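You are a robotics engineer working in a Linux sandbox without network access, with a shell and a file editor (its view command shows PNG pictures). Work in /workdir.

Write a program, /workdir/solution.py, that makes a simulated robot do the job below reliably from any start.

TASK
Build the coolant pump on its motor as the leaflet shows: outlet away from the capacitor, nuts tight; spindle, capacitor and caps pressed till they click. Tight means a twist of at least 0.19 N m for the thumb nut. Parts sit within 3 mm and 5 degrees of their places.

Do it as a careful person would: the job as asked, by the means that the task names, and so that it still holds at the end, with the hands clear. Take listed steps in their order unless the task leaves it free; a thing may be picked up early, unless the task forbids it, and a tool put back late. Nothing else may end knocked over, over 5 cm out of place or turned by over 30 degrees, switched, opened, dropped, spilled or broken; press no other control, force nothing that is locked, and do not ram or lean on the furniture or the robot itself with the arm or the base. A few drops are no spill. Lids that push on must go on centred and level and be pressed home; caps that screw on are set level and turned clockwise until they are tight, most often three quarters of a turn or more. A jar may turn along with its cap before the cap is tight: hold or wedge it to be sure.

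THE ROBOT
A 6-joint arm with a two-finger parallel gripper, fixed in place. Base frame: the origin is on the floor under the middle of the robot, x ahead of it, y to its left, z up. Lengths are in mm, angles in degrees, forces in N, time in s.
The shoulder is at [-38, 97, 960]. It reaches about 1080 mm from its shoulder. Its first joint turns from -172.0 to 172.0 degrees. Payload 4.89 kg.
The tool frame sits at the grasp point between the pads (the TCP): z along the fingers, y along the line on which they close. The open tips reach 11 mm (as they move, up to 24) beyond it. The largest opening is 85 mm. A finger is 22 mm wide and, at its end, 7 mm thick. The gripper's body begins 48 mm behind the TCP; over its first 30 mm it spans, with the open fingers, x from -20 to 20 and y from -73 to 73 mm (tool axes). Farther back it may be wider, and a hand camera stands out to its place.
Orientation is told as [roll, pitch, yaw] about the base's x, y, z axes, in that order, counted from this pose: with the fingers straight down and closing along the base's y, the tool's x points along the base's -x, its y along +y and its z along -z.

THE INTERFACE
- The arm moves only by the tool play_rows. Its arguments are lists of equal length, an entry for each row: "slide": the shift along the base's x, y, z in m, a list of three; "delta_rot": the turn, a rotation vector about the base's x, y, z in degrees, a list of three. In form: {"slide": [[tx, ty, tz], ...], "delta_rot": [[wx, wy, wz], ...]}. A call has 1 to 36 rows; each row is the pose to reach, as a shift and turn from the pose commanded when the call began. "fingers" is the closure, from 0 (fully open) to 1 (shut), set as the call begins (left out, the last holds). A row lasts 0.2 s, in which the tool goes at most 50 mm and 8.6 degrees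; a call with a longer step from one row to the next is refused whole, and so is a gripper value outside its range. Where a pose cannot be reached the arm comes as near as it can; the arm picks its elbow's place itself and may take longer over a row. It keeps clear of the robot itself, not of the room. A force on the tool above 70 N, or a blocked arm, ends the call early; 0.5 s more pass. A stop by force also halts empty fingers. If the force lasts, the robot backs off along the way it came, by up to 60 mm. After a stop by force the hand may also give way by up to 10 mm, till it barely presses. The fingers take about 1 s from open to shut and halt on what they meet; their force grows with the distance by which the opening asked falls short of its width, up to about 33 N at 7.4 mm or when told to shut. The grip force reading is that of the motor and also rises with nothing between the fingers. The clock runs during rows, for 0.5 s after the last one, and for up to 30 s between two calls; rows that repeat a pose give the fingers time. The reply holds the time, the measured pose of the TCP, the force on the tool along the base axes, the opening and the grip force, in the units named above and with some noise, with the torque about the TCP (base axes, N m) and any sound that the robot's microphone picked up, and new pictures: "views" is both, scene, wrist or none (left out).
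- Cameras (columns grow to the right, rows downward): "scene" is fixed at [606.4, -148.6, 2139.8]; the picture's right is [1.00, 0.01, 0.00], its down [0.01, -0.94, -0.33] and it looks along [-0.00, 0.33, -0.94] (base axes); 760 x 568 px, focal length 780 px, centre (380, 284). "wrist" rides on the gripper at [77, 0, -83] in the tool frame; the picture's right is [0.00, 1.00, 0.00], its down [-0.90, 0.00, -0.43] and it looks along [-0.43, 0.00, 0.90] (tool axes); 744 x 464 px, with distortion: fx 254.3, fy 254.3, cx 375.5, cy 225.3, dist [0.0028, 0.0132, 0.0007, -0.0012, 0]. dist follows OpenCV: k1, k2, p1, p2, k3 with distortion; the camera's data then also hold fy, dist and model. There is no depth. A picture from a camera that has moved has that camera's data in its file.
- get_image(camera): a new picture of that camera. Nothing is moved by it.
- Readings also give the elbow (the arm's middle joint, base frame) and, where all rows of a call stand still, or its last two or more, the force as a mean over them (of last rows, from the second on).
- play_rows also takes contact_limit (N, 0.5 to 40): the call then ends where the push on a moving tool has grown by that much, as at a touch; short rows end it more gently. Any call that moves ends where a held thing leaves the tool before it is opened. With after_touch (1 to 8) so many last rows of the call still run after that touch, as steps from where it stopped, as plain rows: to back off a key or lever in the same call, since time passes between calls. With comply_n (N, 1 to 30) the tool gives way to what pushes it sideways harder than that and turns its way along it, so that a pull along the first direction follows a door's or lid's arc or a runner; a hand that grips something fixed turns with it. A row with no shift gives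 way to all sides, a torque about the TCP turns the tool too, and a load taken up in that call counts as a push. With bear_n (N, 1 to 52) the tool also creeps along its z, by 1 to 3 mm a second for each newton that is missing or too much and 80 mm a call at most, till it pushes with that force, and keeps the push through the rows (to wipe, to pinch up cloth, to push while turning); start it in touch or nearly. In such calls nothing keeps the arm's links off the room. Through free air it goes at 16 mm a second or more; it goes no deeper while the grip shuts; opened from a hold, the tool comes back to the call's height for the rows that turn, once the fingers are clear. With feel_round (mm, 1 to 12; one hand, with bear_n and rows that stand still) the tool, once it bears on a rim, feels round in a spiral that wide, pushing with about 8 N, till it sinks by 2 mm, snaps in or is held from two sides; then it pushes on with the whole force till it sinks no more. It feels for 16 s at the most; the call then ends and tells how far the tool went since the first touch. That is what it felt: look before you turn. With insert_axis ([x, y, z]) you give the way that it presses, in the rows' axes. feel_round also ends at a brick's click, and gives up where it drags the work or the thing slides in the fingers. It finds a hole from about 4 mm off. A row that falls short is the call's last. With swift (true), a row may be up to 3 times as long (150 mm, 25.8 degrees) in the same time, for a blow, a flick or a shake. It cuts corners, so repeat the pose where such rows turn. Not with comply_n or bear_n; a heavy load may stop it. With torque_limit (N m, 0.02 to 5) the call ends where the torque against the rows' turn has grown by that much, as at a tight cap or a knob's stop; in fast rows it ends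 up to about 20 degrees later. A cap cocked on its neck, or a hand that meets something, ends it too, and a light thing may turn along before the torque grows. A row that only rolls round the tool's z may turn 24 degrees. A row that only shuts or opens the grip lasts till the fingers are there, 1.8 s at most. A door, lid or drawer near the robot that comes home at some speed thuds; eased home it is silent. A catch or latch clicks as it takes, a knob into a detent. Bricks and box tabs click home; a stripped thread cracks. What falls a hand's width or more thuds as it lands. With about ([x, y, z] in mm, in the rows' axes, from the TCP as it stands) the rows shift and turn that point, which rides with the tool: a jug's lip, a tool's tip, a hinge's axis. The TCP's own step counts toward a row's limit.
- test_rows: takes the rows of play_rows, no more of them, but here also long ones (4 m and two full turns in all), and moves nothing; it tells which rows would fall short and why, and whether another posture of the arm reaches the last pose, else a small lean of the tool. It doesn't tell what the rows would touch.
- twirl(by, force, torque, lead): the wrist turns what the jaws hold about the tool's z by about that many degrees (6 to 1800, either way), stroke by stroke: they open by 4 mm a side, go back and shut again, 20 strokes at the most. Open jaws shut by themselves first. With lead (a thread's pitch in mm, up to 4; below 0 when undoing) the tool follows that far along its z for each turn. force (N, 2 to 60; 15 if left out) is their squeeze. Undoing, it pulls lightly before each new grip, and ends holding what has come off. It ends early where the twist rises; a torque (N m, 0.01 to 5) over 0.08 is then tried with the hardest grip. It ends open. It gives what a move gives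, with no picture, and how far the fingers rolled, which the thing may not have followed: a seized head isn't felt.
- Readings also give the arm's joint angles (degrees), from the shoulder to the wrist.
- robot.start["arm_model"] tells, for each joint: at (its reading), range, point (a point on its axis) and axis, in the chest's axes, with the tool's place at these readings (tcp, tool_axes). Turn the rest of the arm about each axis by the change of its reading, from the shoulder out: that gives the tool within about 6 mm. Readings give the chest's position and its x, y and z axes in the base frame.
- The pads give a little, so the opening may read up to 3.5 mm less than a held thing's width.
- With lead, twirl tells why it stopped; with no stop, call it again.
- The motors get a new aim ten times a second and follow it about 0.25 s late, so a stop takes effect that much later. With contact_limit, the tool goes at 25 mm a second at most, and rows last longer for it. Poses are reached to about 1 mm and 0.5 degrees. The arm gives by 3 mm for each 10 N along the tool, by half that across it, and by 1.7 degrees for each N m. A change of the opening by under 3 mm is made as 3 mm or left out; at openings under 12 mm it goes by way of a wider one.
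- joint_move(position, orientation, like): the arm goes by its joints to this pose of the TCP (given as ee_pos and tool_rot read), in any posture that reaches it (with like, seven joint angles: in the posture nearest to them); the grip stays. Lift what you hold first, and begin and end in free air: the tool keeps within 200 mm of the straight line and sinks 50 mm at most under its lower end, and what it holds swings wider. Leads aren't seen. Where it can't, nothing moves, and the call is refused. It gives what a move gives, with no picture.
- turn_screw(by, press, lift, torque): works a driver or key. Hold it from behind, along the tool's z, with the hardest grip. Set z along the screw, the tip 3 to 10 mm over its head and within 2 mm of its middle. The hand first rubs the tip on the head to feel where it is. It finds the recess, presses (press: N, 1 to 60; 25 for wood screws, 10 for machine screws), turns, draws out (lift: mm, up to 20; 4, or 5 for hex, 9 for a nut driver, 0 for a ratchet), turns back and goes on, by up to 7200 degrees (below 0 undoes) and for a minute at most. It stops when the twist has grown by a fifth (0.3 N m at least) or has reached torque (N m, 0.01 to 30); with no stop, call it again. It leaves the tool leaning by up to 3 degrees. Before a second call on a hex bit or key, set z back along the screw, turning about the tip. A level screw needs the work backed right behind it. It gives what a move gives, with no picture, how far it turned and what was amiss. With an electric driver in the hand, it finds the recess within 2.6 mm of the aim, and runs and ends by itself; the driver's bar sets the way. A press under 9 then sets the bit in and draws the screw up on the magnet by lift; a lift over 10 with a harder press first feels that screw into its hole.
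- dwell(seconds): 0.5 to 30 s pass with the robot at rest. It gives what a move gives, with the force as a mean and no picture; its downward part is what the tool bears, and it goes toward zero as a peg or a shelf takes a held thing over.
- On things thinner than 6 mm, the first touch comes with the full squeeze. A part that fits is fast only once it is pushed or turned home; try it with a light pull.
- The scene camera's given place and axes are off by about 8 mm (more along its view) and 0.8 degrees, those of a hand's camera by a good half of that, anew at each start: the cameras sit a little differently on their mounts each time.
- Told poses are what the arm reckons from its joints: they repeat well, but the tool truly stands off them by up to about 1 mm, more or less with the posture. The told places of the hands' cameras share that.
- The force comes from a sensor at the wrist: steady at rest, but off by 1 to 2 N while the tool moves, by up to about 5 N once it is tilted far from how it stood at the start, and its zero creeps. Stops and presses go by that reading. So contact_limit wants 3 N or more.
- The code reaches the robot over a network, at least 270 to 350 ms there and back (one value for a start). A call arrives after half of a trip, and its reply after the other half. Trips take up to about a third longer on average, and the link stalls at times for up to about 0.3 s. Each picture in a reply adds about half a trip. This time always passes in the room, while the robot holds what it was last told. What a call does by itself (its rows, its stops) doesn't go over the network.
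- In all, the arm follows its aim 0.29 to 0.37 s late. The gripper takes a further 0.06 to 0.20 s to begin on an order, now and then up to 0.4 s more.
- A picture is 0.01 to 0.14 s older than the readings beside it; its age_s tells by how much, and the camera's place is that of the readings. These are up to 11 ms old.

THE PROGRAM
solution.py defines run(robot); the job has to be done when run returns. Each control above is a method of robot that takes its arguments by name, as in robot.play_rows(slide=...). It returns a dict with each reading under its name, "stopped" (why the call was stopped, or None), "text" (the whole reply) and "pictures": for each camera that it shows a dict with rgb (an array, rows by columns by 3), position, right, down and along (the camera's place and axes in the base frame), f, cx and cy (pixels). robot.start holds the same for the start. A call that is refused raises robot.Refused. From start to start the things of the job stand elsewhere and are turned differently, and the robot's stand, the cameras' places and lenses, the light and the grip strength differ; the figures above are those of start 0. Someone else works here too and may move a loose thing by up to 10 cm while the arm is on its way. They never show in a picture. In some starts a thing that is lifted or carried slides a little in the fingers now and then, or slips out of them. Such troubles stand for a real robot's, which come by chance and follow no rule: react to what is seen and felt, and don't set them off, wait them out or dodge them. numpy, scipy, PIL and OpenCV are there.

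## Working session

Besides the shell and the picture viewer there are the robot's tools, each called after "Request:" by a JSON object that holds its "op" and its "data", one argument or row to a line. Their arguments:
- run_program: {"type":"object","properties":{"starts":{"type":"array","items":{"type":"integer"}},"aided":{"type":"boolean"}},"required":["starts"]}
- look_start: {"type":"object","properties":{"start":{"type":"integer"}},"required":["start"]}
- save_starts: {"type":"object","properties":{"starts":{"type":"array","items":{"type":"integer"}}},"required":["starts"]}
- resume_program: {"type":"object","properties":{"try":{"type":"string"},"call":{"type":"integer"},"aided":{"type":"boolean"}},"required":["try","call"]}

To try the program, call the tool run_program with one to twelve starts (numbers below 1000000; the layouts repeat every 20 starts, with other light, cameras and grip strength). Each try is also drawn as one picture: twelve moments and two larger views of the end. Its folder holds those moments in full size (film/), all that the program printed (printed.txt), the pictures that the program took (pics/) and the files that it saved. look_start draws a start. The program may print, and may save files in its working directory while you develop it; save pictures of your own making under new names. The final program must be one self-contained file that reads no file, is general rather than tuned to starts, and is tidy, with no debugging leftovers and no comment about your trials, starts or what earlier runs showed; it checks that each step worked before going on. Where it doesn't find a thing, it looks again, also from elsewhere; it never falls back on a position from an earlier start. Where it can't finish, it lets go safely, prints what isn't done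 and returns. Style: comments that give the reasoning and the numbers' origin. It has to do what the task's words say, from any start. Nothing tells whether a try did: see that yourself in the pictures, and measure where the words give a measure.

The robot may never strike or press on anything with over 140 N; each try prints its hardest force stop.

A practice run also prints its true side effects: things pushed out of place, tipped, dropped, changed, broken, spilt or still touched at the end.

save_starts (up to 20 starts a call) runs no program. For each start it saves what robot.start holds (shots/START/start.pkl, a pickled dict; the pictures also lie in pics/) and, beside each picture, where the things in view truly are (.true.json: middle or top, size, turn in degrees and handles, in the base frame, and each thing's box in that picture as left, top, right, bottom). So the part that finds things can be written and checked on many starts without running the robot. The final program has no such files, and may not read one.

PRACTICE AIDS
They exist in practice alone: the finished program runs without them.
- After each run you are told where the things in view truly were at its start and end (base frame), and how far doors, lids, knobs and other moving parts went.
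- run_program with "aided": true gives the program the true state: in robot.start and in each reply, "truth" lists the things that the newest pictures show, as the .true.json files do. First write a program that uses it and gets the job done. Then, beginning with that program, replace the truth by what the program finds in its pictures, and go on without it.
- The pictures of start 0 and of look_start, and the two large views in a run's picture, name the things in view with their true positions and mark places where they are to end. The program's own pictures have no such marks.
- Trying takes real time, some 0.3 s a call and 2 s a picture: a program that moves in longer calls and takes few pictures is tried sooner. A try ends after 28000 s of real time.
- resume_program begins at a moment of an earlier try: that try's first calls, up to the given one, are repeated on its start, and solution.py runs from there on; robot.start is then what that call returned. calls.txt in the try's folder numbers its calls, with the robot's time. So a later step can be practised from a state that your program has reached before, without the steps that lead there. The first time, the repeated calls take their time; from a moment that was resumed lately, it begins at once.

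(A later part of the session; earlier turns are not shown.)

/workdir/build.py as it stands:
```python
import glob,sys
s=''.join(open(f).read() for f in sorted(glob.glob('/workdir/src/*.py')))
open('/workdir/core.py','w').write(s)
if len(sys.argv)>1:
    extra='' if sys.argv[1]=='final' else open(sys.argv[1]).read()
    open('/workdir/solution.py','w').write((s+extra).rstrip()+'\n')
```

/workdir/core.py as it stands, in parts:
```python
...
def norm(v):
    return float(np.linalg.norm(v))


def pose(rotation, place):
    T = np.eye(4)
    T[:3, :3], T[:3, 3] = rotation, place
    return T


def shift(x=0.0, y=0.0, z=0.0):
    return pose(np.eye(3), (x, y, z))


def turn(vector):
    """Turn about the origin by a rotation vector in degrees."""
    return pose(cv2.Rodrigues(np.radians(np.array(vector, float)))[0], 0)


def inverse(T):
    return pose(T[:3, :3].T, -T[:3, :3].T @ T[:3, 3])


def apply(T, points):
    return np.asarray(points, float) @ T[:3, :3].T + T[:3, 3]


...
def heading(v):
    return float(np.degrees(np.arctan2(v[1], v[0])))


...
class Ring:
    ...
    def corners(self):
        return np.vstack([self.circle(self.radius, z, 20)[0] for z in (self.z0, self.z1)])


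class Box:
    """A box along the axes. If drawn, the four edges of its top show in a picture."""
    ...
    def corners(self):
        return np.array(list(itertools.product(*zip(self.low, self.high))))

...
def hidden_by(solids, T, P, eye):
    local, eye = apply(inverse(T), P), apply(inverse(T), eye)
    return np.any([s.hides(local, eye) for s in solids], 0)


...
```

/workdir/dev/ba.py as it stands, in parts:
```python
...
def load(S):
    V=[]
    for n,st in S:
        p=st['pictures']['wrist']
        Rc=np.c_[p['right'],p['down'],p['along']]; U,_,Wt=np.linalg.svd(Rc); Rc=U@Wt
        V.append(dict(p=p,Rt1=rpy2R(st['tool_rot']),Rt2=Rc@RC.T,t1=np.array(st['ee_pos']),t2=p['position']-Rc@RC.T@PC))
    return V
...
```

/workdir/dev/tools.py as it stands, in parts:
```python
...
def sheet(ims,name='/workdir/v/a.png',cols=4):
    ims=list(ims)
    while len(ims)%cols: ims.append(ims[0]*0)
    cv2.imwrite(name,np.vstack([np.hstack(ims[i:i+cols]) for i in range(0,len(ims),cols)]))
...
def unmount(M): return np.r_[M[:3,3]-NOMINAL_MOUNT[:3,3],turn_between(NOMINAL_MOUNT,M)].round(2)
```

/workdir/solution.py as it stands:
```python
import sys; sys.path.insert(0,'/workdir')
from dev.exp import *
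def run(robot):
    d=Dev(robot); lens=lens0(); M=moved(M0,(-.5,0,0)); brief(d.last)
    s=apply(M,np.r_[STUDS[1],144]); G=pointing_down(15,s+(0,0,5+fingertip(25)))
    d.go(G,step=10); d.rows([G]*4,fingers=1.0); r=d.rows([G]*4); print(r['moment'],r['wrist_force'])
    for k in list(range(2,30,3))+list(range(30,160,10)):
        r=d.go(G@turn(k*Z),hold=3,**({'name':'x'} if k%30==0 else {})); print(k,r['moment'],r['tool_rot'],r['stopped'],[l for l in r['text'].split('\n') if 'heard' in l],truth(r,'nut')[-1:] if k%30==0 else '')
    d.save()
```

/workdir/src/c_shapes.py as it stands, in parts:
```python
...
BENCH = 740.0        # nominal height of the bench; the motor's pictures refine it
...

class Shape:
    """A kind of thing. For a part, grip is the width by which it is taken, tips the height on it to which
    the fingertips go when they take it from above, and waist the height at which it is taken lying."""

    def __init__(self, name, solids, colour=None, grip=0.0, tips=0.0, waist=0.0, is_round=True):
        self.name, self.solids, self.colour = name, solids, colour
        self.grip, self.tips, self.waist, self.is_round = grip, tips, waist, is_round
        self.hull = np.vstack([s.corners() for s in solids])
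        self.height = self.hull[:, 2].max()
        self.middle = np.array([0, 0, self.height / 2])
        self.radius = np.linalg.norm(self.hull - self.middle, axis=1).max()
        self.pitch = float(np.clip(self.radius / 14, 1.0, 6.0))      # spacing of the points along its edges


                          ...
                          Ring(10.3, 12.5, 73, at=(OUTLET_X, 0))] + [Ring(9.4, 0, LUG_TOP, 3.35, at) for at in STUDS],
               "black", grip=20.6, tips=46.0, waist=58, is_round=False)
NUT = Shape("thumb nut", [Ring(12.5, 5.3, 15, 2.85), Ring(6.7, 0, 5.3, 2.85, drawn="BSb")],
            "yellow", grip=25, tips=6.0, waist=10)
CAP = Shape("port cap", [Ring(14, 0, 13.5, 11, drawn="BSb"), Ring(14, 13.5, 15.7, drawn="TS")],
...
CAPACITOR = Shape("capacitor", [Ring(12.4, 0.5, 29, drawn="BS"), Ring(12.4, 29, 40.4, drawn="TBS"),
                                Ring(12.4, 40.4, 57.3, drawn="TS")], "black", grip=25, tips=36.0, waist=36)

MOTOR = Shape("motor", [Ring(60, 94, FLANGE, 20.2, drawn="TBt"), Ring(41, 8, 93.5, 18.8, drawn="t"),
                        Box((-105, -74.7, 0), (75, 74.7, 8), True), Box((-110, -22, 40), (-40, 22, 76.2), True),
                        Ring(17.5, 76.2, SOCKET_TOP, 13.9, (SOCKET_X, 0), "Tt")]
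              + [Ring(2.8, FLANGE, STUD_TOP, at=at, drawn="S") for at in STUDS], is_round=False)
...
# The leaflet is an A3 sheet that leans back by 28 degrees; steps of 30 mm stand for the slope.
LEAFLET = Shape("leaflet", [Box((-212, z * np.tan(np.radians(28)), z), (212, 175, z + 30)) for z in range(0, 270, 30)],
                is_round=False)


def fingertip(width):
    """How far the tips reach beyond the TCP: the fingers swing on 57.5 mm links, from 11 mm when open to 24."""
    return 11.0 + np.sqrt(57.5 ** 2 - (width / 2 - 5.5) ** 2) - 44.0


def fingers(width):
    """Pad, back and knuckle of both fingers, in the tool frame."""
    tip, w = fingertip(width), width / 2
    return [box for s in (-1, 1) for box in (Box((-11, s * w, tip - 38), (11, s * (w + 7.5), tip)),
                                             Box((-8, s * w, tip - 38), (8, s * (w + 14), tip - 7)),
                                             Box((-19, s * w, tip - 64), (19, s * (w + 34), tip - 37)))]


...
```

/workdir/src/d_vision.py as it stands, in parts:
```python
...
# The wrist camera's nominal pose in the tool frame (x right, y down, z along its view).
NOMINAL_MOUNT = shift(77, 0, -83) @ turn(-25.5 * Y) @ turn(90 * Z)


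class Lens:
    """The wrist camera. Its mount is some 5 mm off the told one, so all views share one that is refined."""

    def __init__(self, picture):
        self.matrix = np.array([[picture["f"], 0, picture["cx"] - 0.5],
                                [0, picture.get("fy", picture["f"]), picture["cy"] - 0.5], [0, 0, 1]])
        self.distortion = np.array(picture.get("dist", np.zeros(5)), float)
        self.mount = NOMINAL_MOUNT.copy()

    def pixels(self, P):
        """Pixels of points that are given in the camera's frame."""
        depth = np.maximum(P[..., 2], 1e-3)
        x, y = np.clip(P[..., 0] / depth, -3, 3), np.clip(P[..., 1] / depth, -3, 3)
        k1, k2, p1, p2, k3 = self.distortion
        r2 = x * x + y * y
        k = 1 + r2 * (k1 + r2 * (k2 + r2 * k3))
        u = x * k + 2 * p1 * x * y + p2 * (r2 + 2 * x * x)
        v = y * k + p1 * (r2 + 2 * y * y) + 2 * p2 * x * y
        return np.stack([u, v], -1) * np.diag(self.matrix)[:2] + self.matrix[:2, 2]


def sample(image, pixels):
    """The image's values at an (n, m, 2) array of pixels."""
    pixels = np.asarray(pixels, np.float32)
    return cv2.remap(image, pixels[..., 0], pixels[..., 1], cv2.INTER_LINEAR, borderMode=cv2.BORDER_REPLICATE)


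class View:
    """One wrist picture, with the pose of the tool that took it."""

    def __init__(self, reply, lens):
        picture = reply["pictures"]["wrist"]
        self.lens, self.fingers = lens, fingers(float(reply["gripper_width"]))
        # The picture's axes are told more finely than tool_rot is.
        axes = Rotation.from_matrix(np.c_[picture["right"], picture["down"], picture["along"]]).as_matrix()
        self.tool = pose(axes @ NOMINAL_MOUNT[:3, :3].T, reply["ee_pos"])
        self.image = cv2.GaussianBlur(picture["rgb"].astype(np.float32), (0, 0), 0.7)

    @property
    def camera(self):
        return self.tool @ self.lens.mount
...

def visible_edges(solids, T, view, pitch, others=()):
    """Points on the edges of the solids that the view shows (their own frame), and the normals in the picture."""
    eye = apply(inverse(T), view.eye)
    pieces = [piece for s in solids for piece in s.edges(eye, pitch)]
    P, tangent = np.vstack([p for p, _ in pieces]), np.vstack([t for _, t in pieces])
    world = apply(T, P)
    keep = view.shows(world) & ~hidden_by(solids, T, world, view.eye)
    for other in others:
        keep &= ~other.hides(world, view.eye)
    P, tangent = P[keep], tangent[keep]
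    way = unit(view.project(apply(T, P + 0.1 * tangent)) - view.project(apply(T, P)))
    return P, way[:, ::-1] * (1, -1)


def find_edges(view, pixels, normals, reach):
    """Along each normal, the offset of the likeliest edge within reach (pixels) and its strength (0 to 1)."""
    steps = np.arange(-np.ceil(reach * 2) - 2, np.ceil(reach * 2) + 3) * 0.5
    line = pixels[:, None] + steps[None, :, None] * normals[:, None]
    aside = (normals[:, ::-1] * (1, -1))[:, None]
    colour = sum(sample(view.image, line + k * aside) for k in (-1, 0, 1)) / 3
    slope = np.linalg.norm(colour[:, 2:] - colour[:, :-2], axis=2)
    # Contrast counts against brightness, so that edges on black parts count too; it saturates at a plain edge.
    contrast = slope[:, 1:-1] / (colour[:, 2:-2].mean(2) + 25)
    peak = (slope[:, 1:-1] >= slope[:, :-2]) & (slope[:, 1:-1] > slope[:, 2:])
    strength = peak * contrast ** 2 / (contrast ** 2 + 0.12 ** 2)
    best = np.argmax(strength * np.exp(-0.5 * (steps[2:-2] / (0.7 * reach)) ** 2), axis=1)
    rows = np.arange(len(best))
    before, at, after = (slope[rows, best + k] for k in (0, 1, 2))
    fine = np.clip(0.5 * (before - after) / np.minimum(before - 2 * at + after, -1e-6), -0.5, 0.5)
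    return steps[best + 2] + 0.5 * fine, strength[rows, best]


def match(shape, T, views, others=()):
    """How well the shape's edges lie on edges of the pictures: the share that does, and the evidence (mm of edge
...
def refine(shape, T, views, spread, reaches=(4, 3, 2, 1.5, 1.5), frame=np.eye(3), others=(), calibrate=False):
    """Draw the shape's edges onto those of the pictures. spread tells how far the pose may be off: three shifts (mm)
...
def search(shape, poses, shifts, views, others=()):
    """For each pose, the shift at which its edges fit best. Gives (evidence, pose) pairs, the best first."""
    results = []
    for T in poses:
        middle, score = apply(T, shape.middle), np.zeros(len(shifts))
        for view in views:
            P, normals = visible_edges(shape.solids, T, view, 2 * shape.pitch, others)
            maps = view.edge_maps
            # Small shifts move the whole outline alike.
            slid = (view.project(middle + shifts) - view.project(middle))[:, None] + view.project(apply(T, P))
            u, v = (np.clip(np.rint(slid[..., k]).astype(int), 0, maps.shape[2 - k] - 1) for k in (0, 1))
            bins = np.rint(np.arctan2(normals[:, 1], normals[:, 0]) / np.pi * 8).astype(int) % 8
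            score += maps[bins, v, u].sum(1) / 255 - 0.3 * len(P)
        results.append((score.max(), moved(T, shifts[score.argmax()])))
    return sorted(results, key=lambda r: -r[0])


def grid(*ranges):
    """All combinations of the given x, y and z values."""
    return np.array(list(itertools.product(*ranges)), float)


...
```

View /workdir/v/a.png

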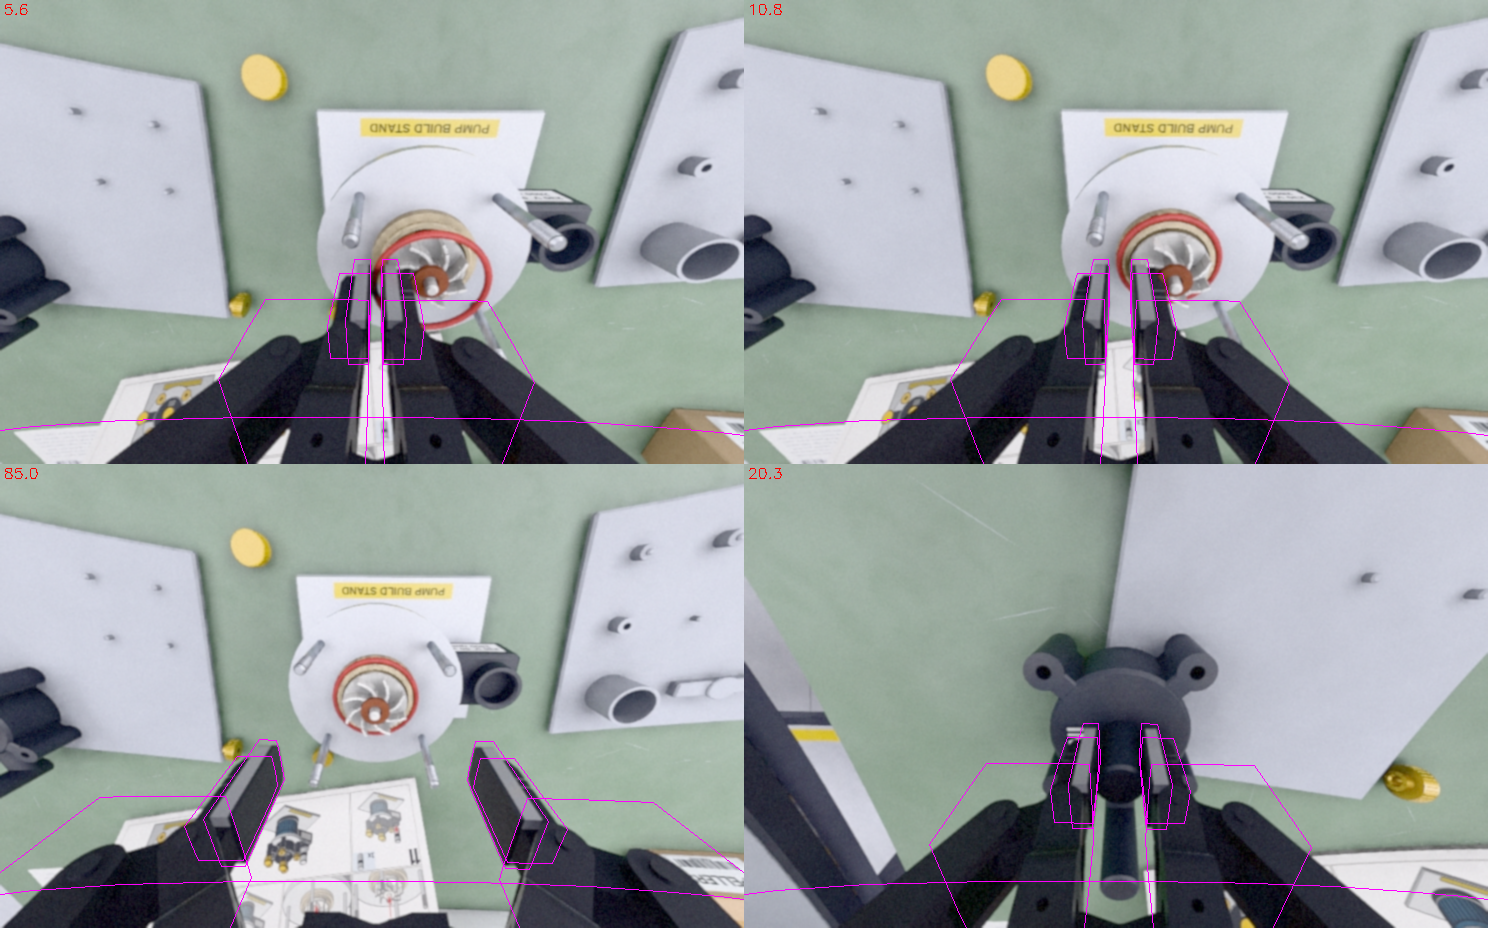

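```bash
cd /workdir
python3 - <<'E'
import re
p='/workdir/src/d_vision.py'; s=open(p).read()
a=s.index('class Lens:'); b=s.index('def visible_edges')
s=s[:a]+'''class Lens:
    """The wrist camera. Its mount is some 5 mm off the told one, so all views share one that is refined."""

    def __init__(self, picture):
        self.matrix = np.array([[picture["f"], 0, picture["cx"] - 0.5],
                                [0, picture.get("fy", picture["f"]), picture["cy"] - 0.5], [0, 0, 1]])
        self.size = picture["rgb"].shape[1::-1]
        self.straight = cv2.initUndistortRectifyMap(self.matrix, np.array(picture.get("dist", np.zeros(5)), float),
                                                    None, self.matrix, self.size, cv2.CV_32FC1)
        self.frame = cv2.remap(np.ones(self.size[::-1], np.uint8), *self.straight, cv2.INTER_NEAREST)
        self.mount = NOMINAL_MOUNT.copy()
        self.gains = np.ones(3, np.float32)

    def balance(self, views):
        """Take the colour cast out by the green mat, which is the commonest greenish colour."""
        rgb = np.vstack([view.image[::4, ::4].reshape(-1, 3) for view in views]) + 2
        green = np.log(rgb[:, 1] ** 2 / (rgb[:, 0] * rgb[:, 2]))
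        counts, bins = np.histogram(green, np.arange(0.18, 1.0, 0.02))
        commonest = bins[np.argmax(ndimage.gaussian_filter1d(counts * 1.0, 2))] + 0.01
        self.gains = (MAT_COLOUR / np.median(rgb[np.abs(green - commonest) < 0.06], 0)).astype(np.float32)


def sample(image, pixels):
    """The image's values at an (n, m, 2) array of pixels."""
    pixels = np.asarray(pixels, np.float32)
    return cv2.remap(image, pixels[..., 0], pixels[..., 1], cv2.INTER_LINEAR, borderMode=cv2.BORDER_REPLICATE)


def grown(mask, pixels):
    """The mask widened by so many pixels, or narrowed if that is below 0."""
    disc = cv2.getStructuringElement(cv2.MORPH_ELLIPSE, (2 * abs(pixels) + 1,) * 2)
    return (cv2.dilate if pixels > 0 else cv2.erode)(mask.astype(np.uint8), disc, borderValue=0) > 0


def oriented_edges(image):
    """For eight directions, how near each pixel is to a plain edge across that direction (0 to 1)."""
    gx, gy = (cv2.Sobel(image, -1, *order, scale=1 / 8) for order in ((1, 0), (0, 1)))
    xx, xy, yy = (cv2.transform(product, np.ones((1, 3))) for product in (gx * gx, gx * gy, gy * gy))
    square = xx + yy + 1e-6
    contrast = square / (cv2.transform(image, np.ones((1, 3)) / 3) + 25) ** 2
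    strength = contrast / (contrast + PLAIN_EDGE ** 2)
    maps = []
    for a in np.arange(8) * np.pi / 8:
        c, s = float(np.cos(a)), float(np.sin(a))
        across = xx * c * c + 2 * xy * c * s + yy * s * s
        before, after = (cv2.warpAffine(across, np.array([[1, 0, k * c], [0, 1, k * s]]), across.shape[::-1])
                         for k in (-1, 1))
        ridge = strength * np.square(np.square(across / square)) * (across >= np.maximum(before, after))
        maps.append(cv2.GaussianBlur(cv2.dilate(ridge, np.ones((3, 3))), (0, 0), 0.9))
    return np.minimum(np.array(maps) * 1.1, 1)


def direction_bins(normals):
    return np.rint(np.arctan2(normals[:, 1], normals[:, 0]) / np.pi * 8).astype(int) % 8


class View:
    """One wrist picture, freed of its distortion, with the pose of the tool that took it."""

    def __init__(self, reply, lens):
        picture = reply["pictures"]["wrist"]
        self.lens, self.hand = lens, fingers(float(reply["gripper_width"])) + [PALM]
        # The picture's axes are told more finely than tool_rot is.
        axes = Rotation.from_matrix(np.c_[picture["right"], picture["down"], picture["along"]]).as_matrix()
        self.tool = pose(axes @ NOMINAL_MOUNT[:3, :3].T, reply["ee_pos"])
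        smooth = cv2.GaussianBlur(picture["rgb"].astype(np.float32), (0, 0), 0.7)
        self.image = cv2.remap(smooth, *lens.straight, cv2.INTER_CUBIC, borderMode=cv2.BORDER_REPLICATE).clip(0, 255)

    @property
    def camera(self):
        return self.tool @ self.lens.mount

    @property
    def eye(self):
        return self.camera[:3, 3]

    def project(self, P):
        P = apply(inverse(self.camera), P) @ self.lens.matrix.T
        return P[..., :2] / np.maximum(P[..., 2:], 1.0)

    def shows(self, P):
        """Which points lie in the picture and not behind the hand?"""
        inside = sample(self.lens.frame, self.project(P).clip(-9, 2000)[None])[0] > 0
        inside &= np.all(np.abs(self.project(P) - np.array(self.lens.size) / 2) < np.array(self.lens.size) / 2 - 4, 1)
        return inside & ~hidden_by(self.hand, self.tool, P, self.eye)

    def outline(self, solids, T):
        """The pixels that the solids cover."""
        mask = np.zeros(self.lens.frame.shape, np.uint8)
        for solid in solids:
            P = apply(T, solid.corners())
            if apply(inverse(self.camera), P)[:, 2].max() > 0:
                cv2.fillConvexPoly(mask, cv2.convexHull(self.project(P).clip(-3e4, 3e4).round().astype(np.int32)), 1)
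        return mask > 0

    def free(self, others=()):
        """The pixels in which neither the hand nor one of the other things is seen."""
        mask = grown(self.lens.frame, -3) & ~grown(self.outline(self.hand, self.tool), 12)
        for other in others:
            mask &= ~grown(self.outline(other.shape.solids, other.pose), 3)
        return mask

    @functools.cached_property
    def edge_maps(self):
        return (oriented_edges(self.image) * 255).astype(np.uint8)

    @functools.cached_property
    def colours(self):
        """The class of each pixel. As logarithms, red over green and red over blue are -0.18 and 0.1 on the mat,
        0 and 0 on grey, 0.2 and 0.6 or more on brass and yellow, and 0.5 or more and 0.7 on the red parts."""
        r, g, b = np.moveaxis(np.log((cv2.GaussianBlur(self.image, (0, 0), 0.8) + 2) * self.lens.gains), 2, 0)
        classes = np.where(g < np.log(MAT_COLOUR[1] / 2), DARK, GREY).astype(np.uint8)
        classes[(r - g < -0.09) & (g - b > 0.14) & (g > np.log(MAT_COLOUR[1] / 3.5))] = MAT
        classes[(r - b > 0.3) & (r - g > 0.03)] = YELLOW
        classes[(r - g > 0.3) & (r - g > 1.3 * (g - b))] = RED
        return classes


class Plan:
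    """A square of the bench seen from above, in cells; its rows run along y."""

    def __init__(self, centre, half, cell):
        self.cell, self.count = cell, 2 * int(np.ceil(half / cell)) + 1
        self.corner = np.array(centre[:2], float) - cell * (self.count // 2)
        self.xy = self.corner + cell * np.moveaxis(np.mgrid[:self.count, :self.count][::-1], 0, 2)

    def lay(self, view, image, z):
        """A picture of that view, laid on the level plane at that height."""
        plane = np.array([[self.cell, 0, self.corner[0]], [0, self.cell, self.corner[1]], [0, 0, z], [0, 0, 1]])
        homography = view.lens.matrix @ inverse(view.camera)[:3] @ plane
        return cv2.warpPerspective(image.astype(np.float32), homography, (self.count,) * 2,
                                   flags=cv2.INTER_LINEAR | cv2.WARP_INVERSE_MAP)

    def weight(self, view, mask, z):
        """How much the view tells of each cell: nothing off the mask or lower than 30 degrees over the plane."""
        steep = (view.eye[2] - z) / np.hypot(np.linalg.norm(self.xy - view.eye[:2], axis=2), view.eye[2] - z)
        ahead = (self.xy - view.eye[:2]) @ view.camera[:2, 2] + (z - view.eye[2]) * view.camera[2, 2] > 0
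        return ((self.lay(view, mask, z) > 0.99) * ahead * (steep > 0.5) * steep ** 3).astype(np.float32)


'''+s[b:]
s=s.replace('''NOMINAL_MOUNT = shift(77, 0, -83) @ turn(-25.5 * Y) @ turn(90 * Z)
''','''NOMINAL_MOUNT = shift(77, 0, -83) @ turn(-25.5 * Y) @ turn(90 * Z)
MAT_COLOUR = np.array([83.5, 100.0, 75.5])      # the bench's mat, when the boards look neutral grey
PLAIN_EDGE = 0.12                               # change of brightness per pixel at which an edge counts half
''')
s=s.replace('(contrast ** 2 + 0.12 ** 2)','(contrast ** 2 + PLAIN_EDGE ** 2)')
s=s.replace('''            bins = np.rint(np.arctan2(normals[:, 1], normals[:, 0]) / np.pi * 8).astype(int) % 8
            score += maps[bins, v, u]''','''            score += maps[direction_bins(normals), v, u]''')
s=s.replace('''def grid(*ranges):''','''def sweep(shape, views, masks, centre, half, yaws):
    """Look for a large thing that stands on the bench anywhere in a square. Its level rims are sought among the
    edges of the pictures, laid on the planes of those rims. Gives (evidence, pose) for each yaw, the best first."""
    cell = 4.0
    pieces = [piece for solid in shape.solids for piece in solid.edges(1e5 * Z, 4.0)]
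    P, tangent = np.vstack([p for p, _ in pieces]), np.vstack([t for _, t in pieces])
    keep = (tangent[:, 2] == 0) & ~hidden_by(shape.solids, np.eye(4), P, 1e5 * Z)
    P, tangent = P[keep], tangent[keep]
    border = int(np.linalg.norm(P[:, :2], axis=1).max() / cell) + 2
    plan = Plan(centre, half + border * cell, cell)
    planes = {}
    for z in [z for z in set(P[:, 2]) if np.mean(P[:, 2] == z) > 0.08]:
        edges, weights = 0, 0.05
        for view, mask in zip(views, masks):
            weight = plan.weight(view, mask, BENCH + z)
            if weight.any():
                smooth = cv2.GaussianBlur(view.image, (0, 0), 400 / (view.eye[2] - BENCH - z))
                edges = edges + (oriented_edges(plan.lay(view, smooth, BENCH + z)) - 0.3) * weight
                weights = weights + weight
        planes[z] = edges / weights + np.zeros((8, plan.count, plan.count), np.float32)
    results, inner = [], plan.count - 2 * border
    for yaw in yaws:
        R, score = turn(yaw * Z), np.zeros((inner, inner), np.float32)
        cells = np.rint(apply(R, P)[:, :2] / cell).astype(int) + border
        for (i, j), z, k in zip(cells, P[:, 2], direction_bins(np.cross(apply(R, tangent), Z))):
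            if z in planes:
                score += planes[z][k, j:j + inner, i:i + inner]
        j, i = np.unravel_index(score.argmax(), score.shape)
        results.append((score[j, i], shift(*plan.xy[j + border, i + border], BENCH) @ R))
    return sorted(results, key=lambda r: -r[0])


def grid(*ranges):''')
open(p,'w').write(s)
p='/workdir/src/c_shapes.py'; s=open(p).read()
s=s.replace('''class Shape:''','''MAT, GREY, DARK, YELLOW, RED = range(5)      # classes of colour


class Shape:''')
for a,b in (('"tan"','YELLOW'),('"white"','GREY'),('"red"','RED'),('"black", grip=20.6','DARK, grip=20.6'),('"black", grip=25','GREY, grip=25'),('"yellow"','YELLOW')): s=s.replace(a,b)
s=s.replace('''def fingertip(width):''','''PALM = Box((-20, -73, -110), (20, 73, -48))


def fingertip(width):''')
s=s.replace('''for z in range(0, 270, 30)],
''','''for z in range(0, 270, 30)]
                + [Box((-212, -0.5, -1), (212, 0.5, 0.5), True)],
''')
open(p,'w').write(s)
E
python3 build.py; cat > t1.py <<'E'
from dev.tools import *
import glob,json,time
np.set_printoptions(precision=1,suppress=True,linewidth=160)
ims=[]
for f in sorted(glob.glob('runs/005_start2*/shots.pkl')):
    n=int(f[14:16]); S=pickle.load(open(f,'rb')); lens=Lens(S[0][1]['pictures']['wrist']); V=[View(r,lens) for n_,r in S[1:]]
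    lens.balance(V); t=time.time()
    res=sweep(MOTOR,V,[v.free() for v in V],(500,450),600,range(0,360,4)); t1=time.time()-t
    th=json.load(open(f'shots/{n}/pics/000_scene.true.json'))['things']; m=[t for t in th if t['name']=='pump motor'][0]
    T=res[0][1]; print(n,round(t1,1),[(round(float(s)),round(heading(T[:3,0]))) for s,T in res[:30:4]],apply(T,(-17.5,0,0)),m['centre'],m['yaw'])
    T=refine(MOTOR,T,V,(8,8,2,.5,.5,3),reaches=(6,5,4,3,2,1.5),calibrate=True); print('   ',apply(T,(-17.5,0,0)),heading(T[:3,0]),unmount(lens.mount),match(MOTOR,T,V))
    pal=np.array([(60,140,60),(200,200,200),(30,30,30),(0,220,255),(0,0,255)],'u1')
    if len(ims)<6: ims.append(cv2.resize(pal[V[2].colours]//np.where(V[2].free(),1,2)[...,None].astype('u1'),None,fx=.67,fy=.67))
sheet(ims,cols=3)
E
python3 t1.py
```

```text
20 1.7 [(150, -44), (119, -36), (104, -132), (103, 48), (100, 52), (99, -144), (97, -24), (95, -28)] [583.4 390.2 740. ] [582.0, 394.0, 816.0] -45.0
    [581.9 394.3 739.9] -44.94709427808099 [-0.8  4.9 -0.3  0.2  0.   0. ] (0.654248782077769, 2044.160207905262)
21 1.5 [(139, 56), (105, 44), (97, 40), (95, 68), (93, -40), (90, -116), (89, -44), (88, 136)] [514.2 431.5 740. ] [518.0, 434.0, 816.0] 54.0
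    [518.1 434.  739.2] 53.602248112962734 [-1.9  0.5 -4.9  0.2 -0.1 -0. ] (0.6273120075194762, 2112.637797886012)
22 1.5 [(122, 168), (93, 176), (79, -100), (77, 76), (75, 72), (73, -176), (71, -4), (69, -84)] [333.1 438.4 740. ] [330.0, 437.0, 816.0] 168.0
    [330.9 437.1 740.5] 167.5998996033794 [ 0.   3.1  2.  -0.1 -0.   0.4] (0.6361579218455664, 1164.7308705423334)
23 1.5 [(141, 48), (108, 40), (97, 140), (96, -132), (94, 132), (92, -48), (90, -144), (88, -120)] [488.3 361.  740. ] [485.0, 357.0, 816.0] 50.0
    [484.6 357.3 739.4] 50.528375194306626 [ 6.4  0.8 -4.2  0.2  0.  -0.1] (0.5884237731978655, 1557.8877567999516)
25 1.5 [(147, 44), (123, 36), (115, 56), (106, -132), (103, 28), (102, -140), (101, 172), (98, -144)] [427.4 305.8 740. ] [433.0, 307.0, 816.0] 46.0
    [429.1 307.6 740.1] 45.95294212891198 [-1.7 -1.4  1.7 -0.1  0.1 -0.6] (0.6478707285831898, 1595.7917506185765)
26 1.5 [(133, 52), (97, 40), (93, 144), (89, 136), (86, 68), (85, -120), (82, 124), (80, -48)] [621.2 488.2 740. ] [621.0, 488.0, 816.0] 50.0
    [620.4 489.  740. ] 50.445613977392384 [-1.2  0.5  0.8 -0.2 -0.1  0.2] (0.653340936015744, 2530.875950797282)
27 1.3 [(138, -48), (106, -36), (100, -56), (88, 136), (86, -32), (84, -60), (83, -156), (82, 124)] [528.3 559.  740. ] [524.0, 559.0, 816.0] -46.0
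    [525.  559.4 740.2] -45.72968566966447 [ 3.1  3.1  1.1  0.  -0.3 -0.2] (0.6736857136983069, 2788.3100511583507)
28 1.3 [(144, 48), (116, 56), (111, -140), (98, -44), (94, 60), (94, -156), (92, -160), (91, 132)] [556.3 449.  740. ] [560.0, 452.0, 816.0] 47.0
    [560.2 452.3 739.5] 46.76755786952666 [-1.1 -1.  -3.4  0.1 -0.2 -0.2] (0.6597301418241629, 2805.085531700958)
29 1.4 [(121, 44), (97, 36), (92, -140), (84, -44), (74, -56), (72, 136), (71, 140), (70, -152)] [531.4 573.8 740. ] [531.0, 573.0, 816.0] 44.0
    [532.2 573.3 739.4] 43.608664977724494 [ 3.2 -2.  -3.7 -0.4 -0.4  0.2] (0.6009739763161828, 1709.8865904980826)
```

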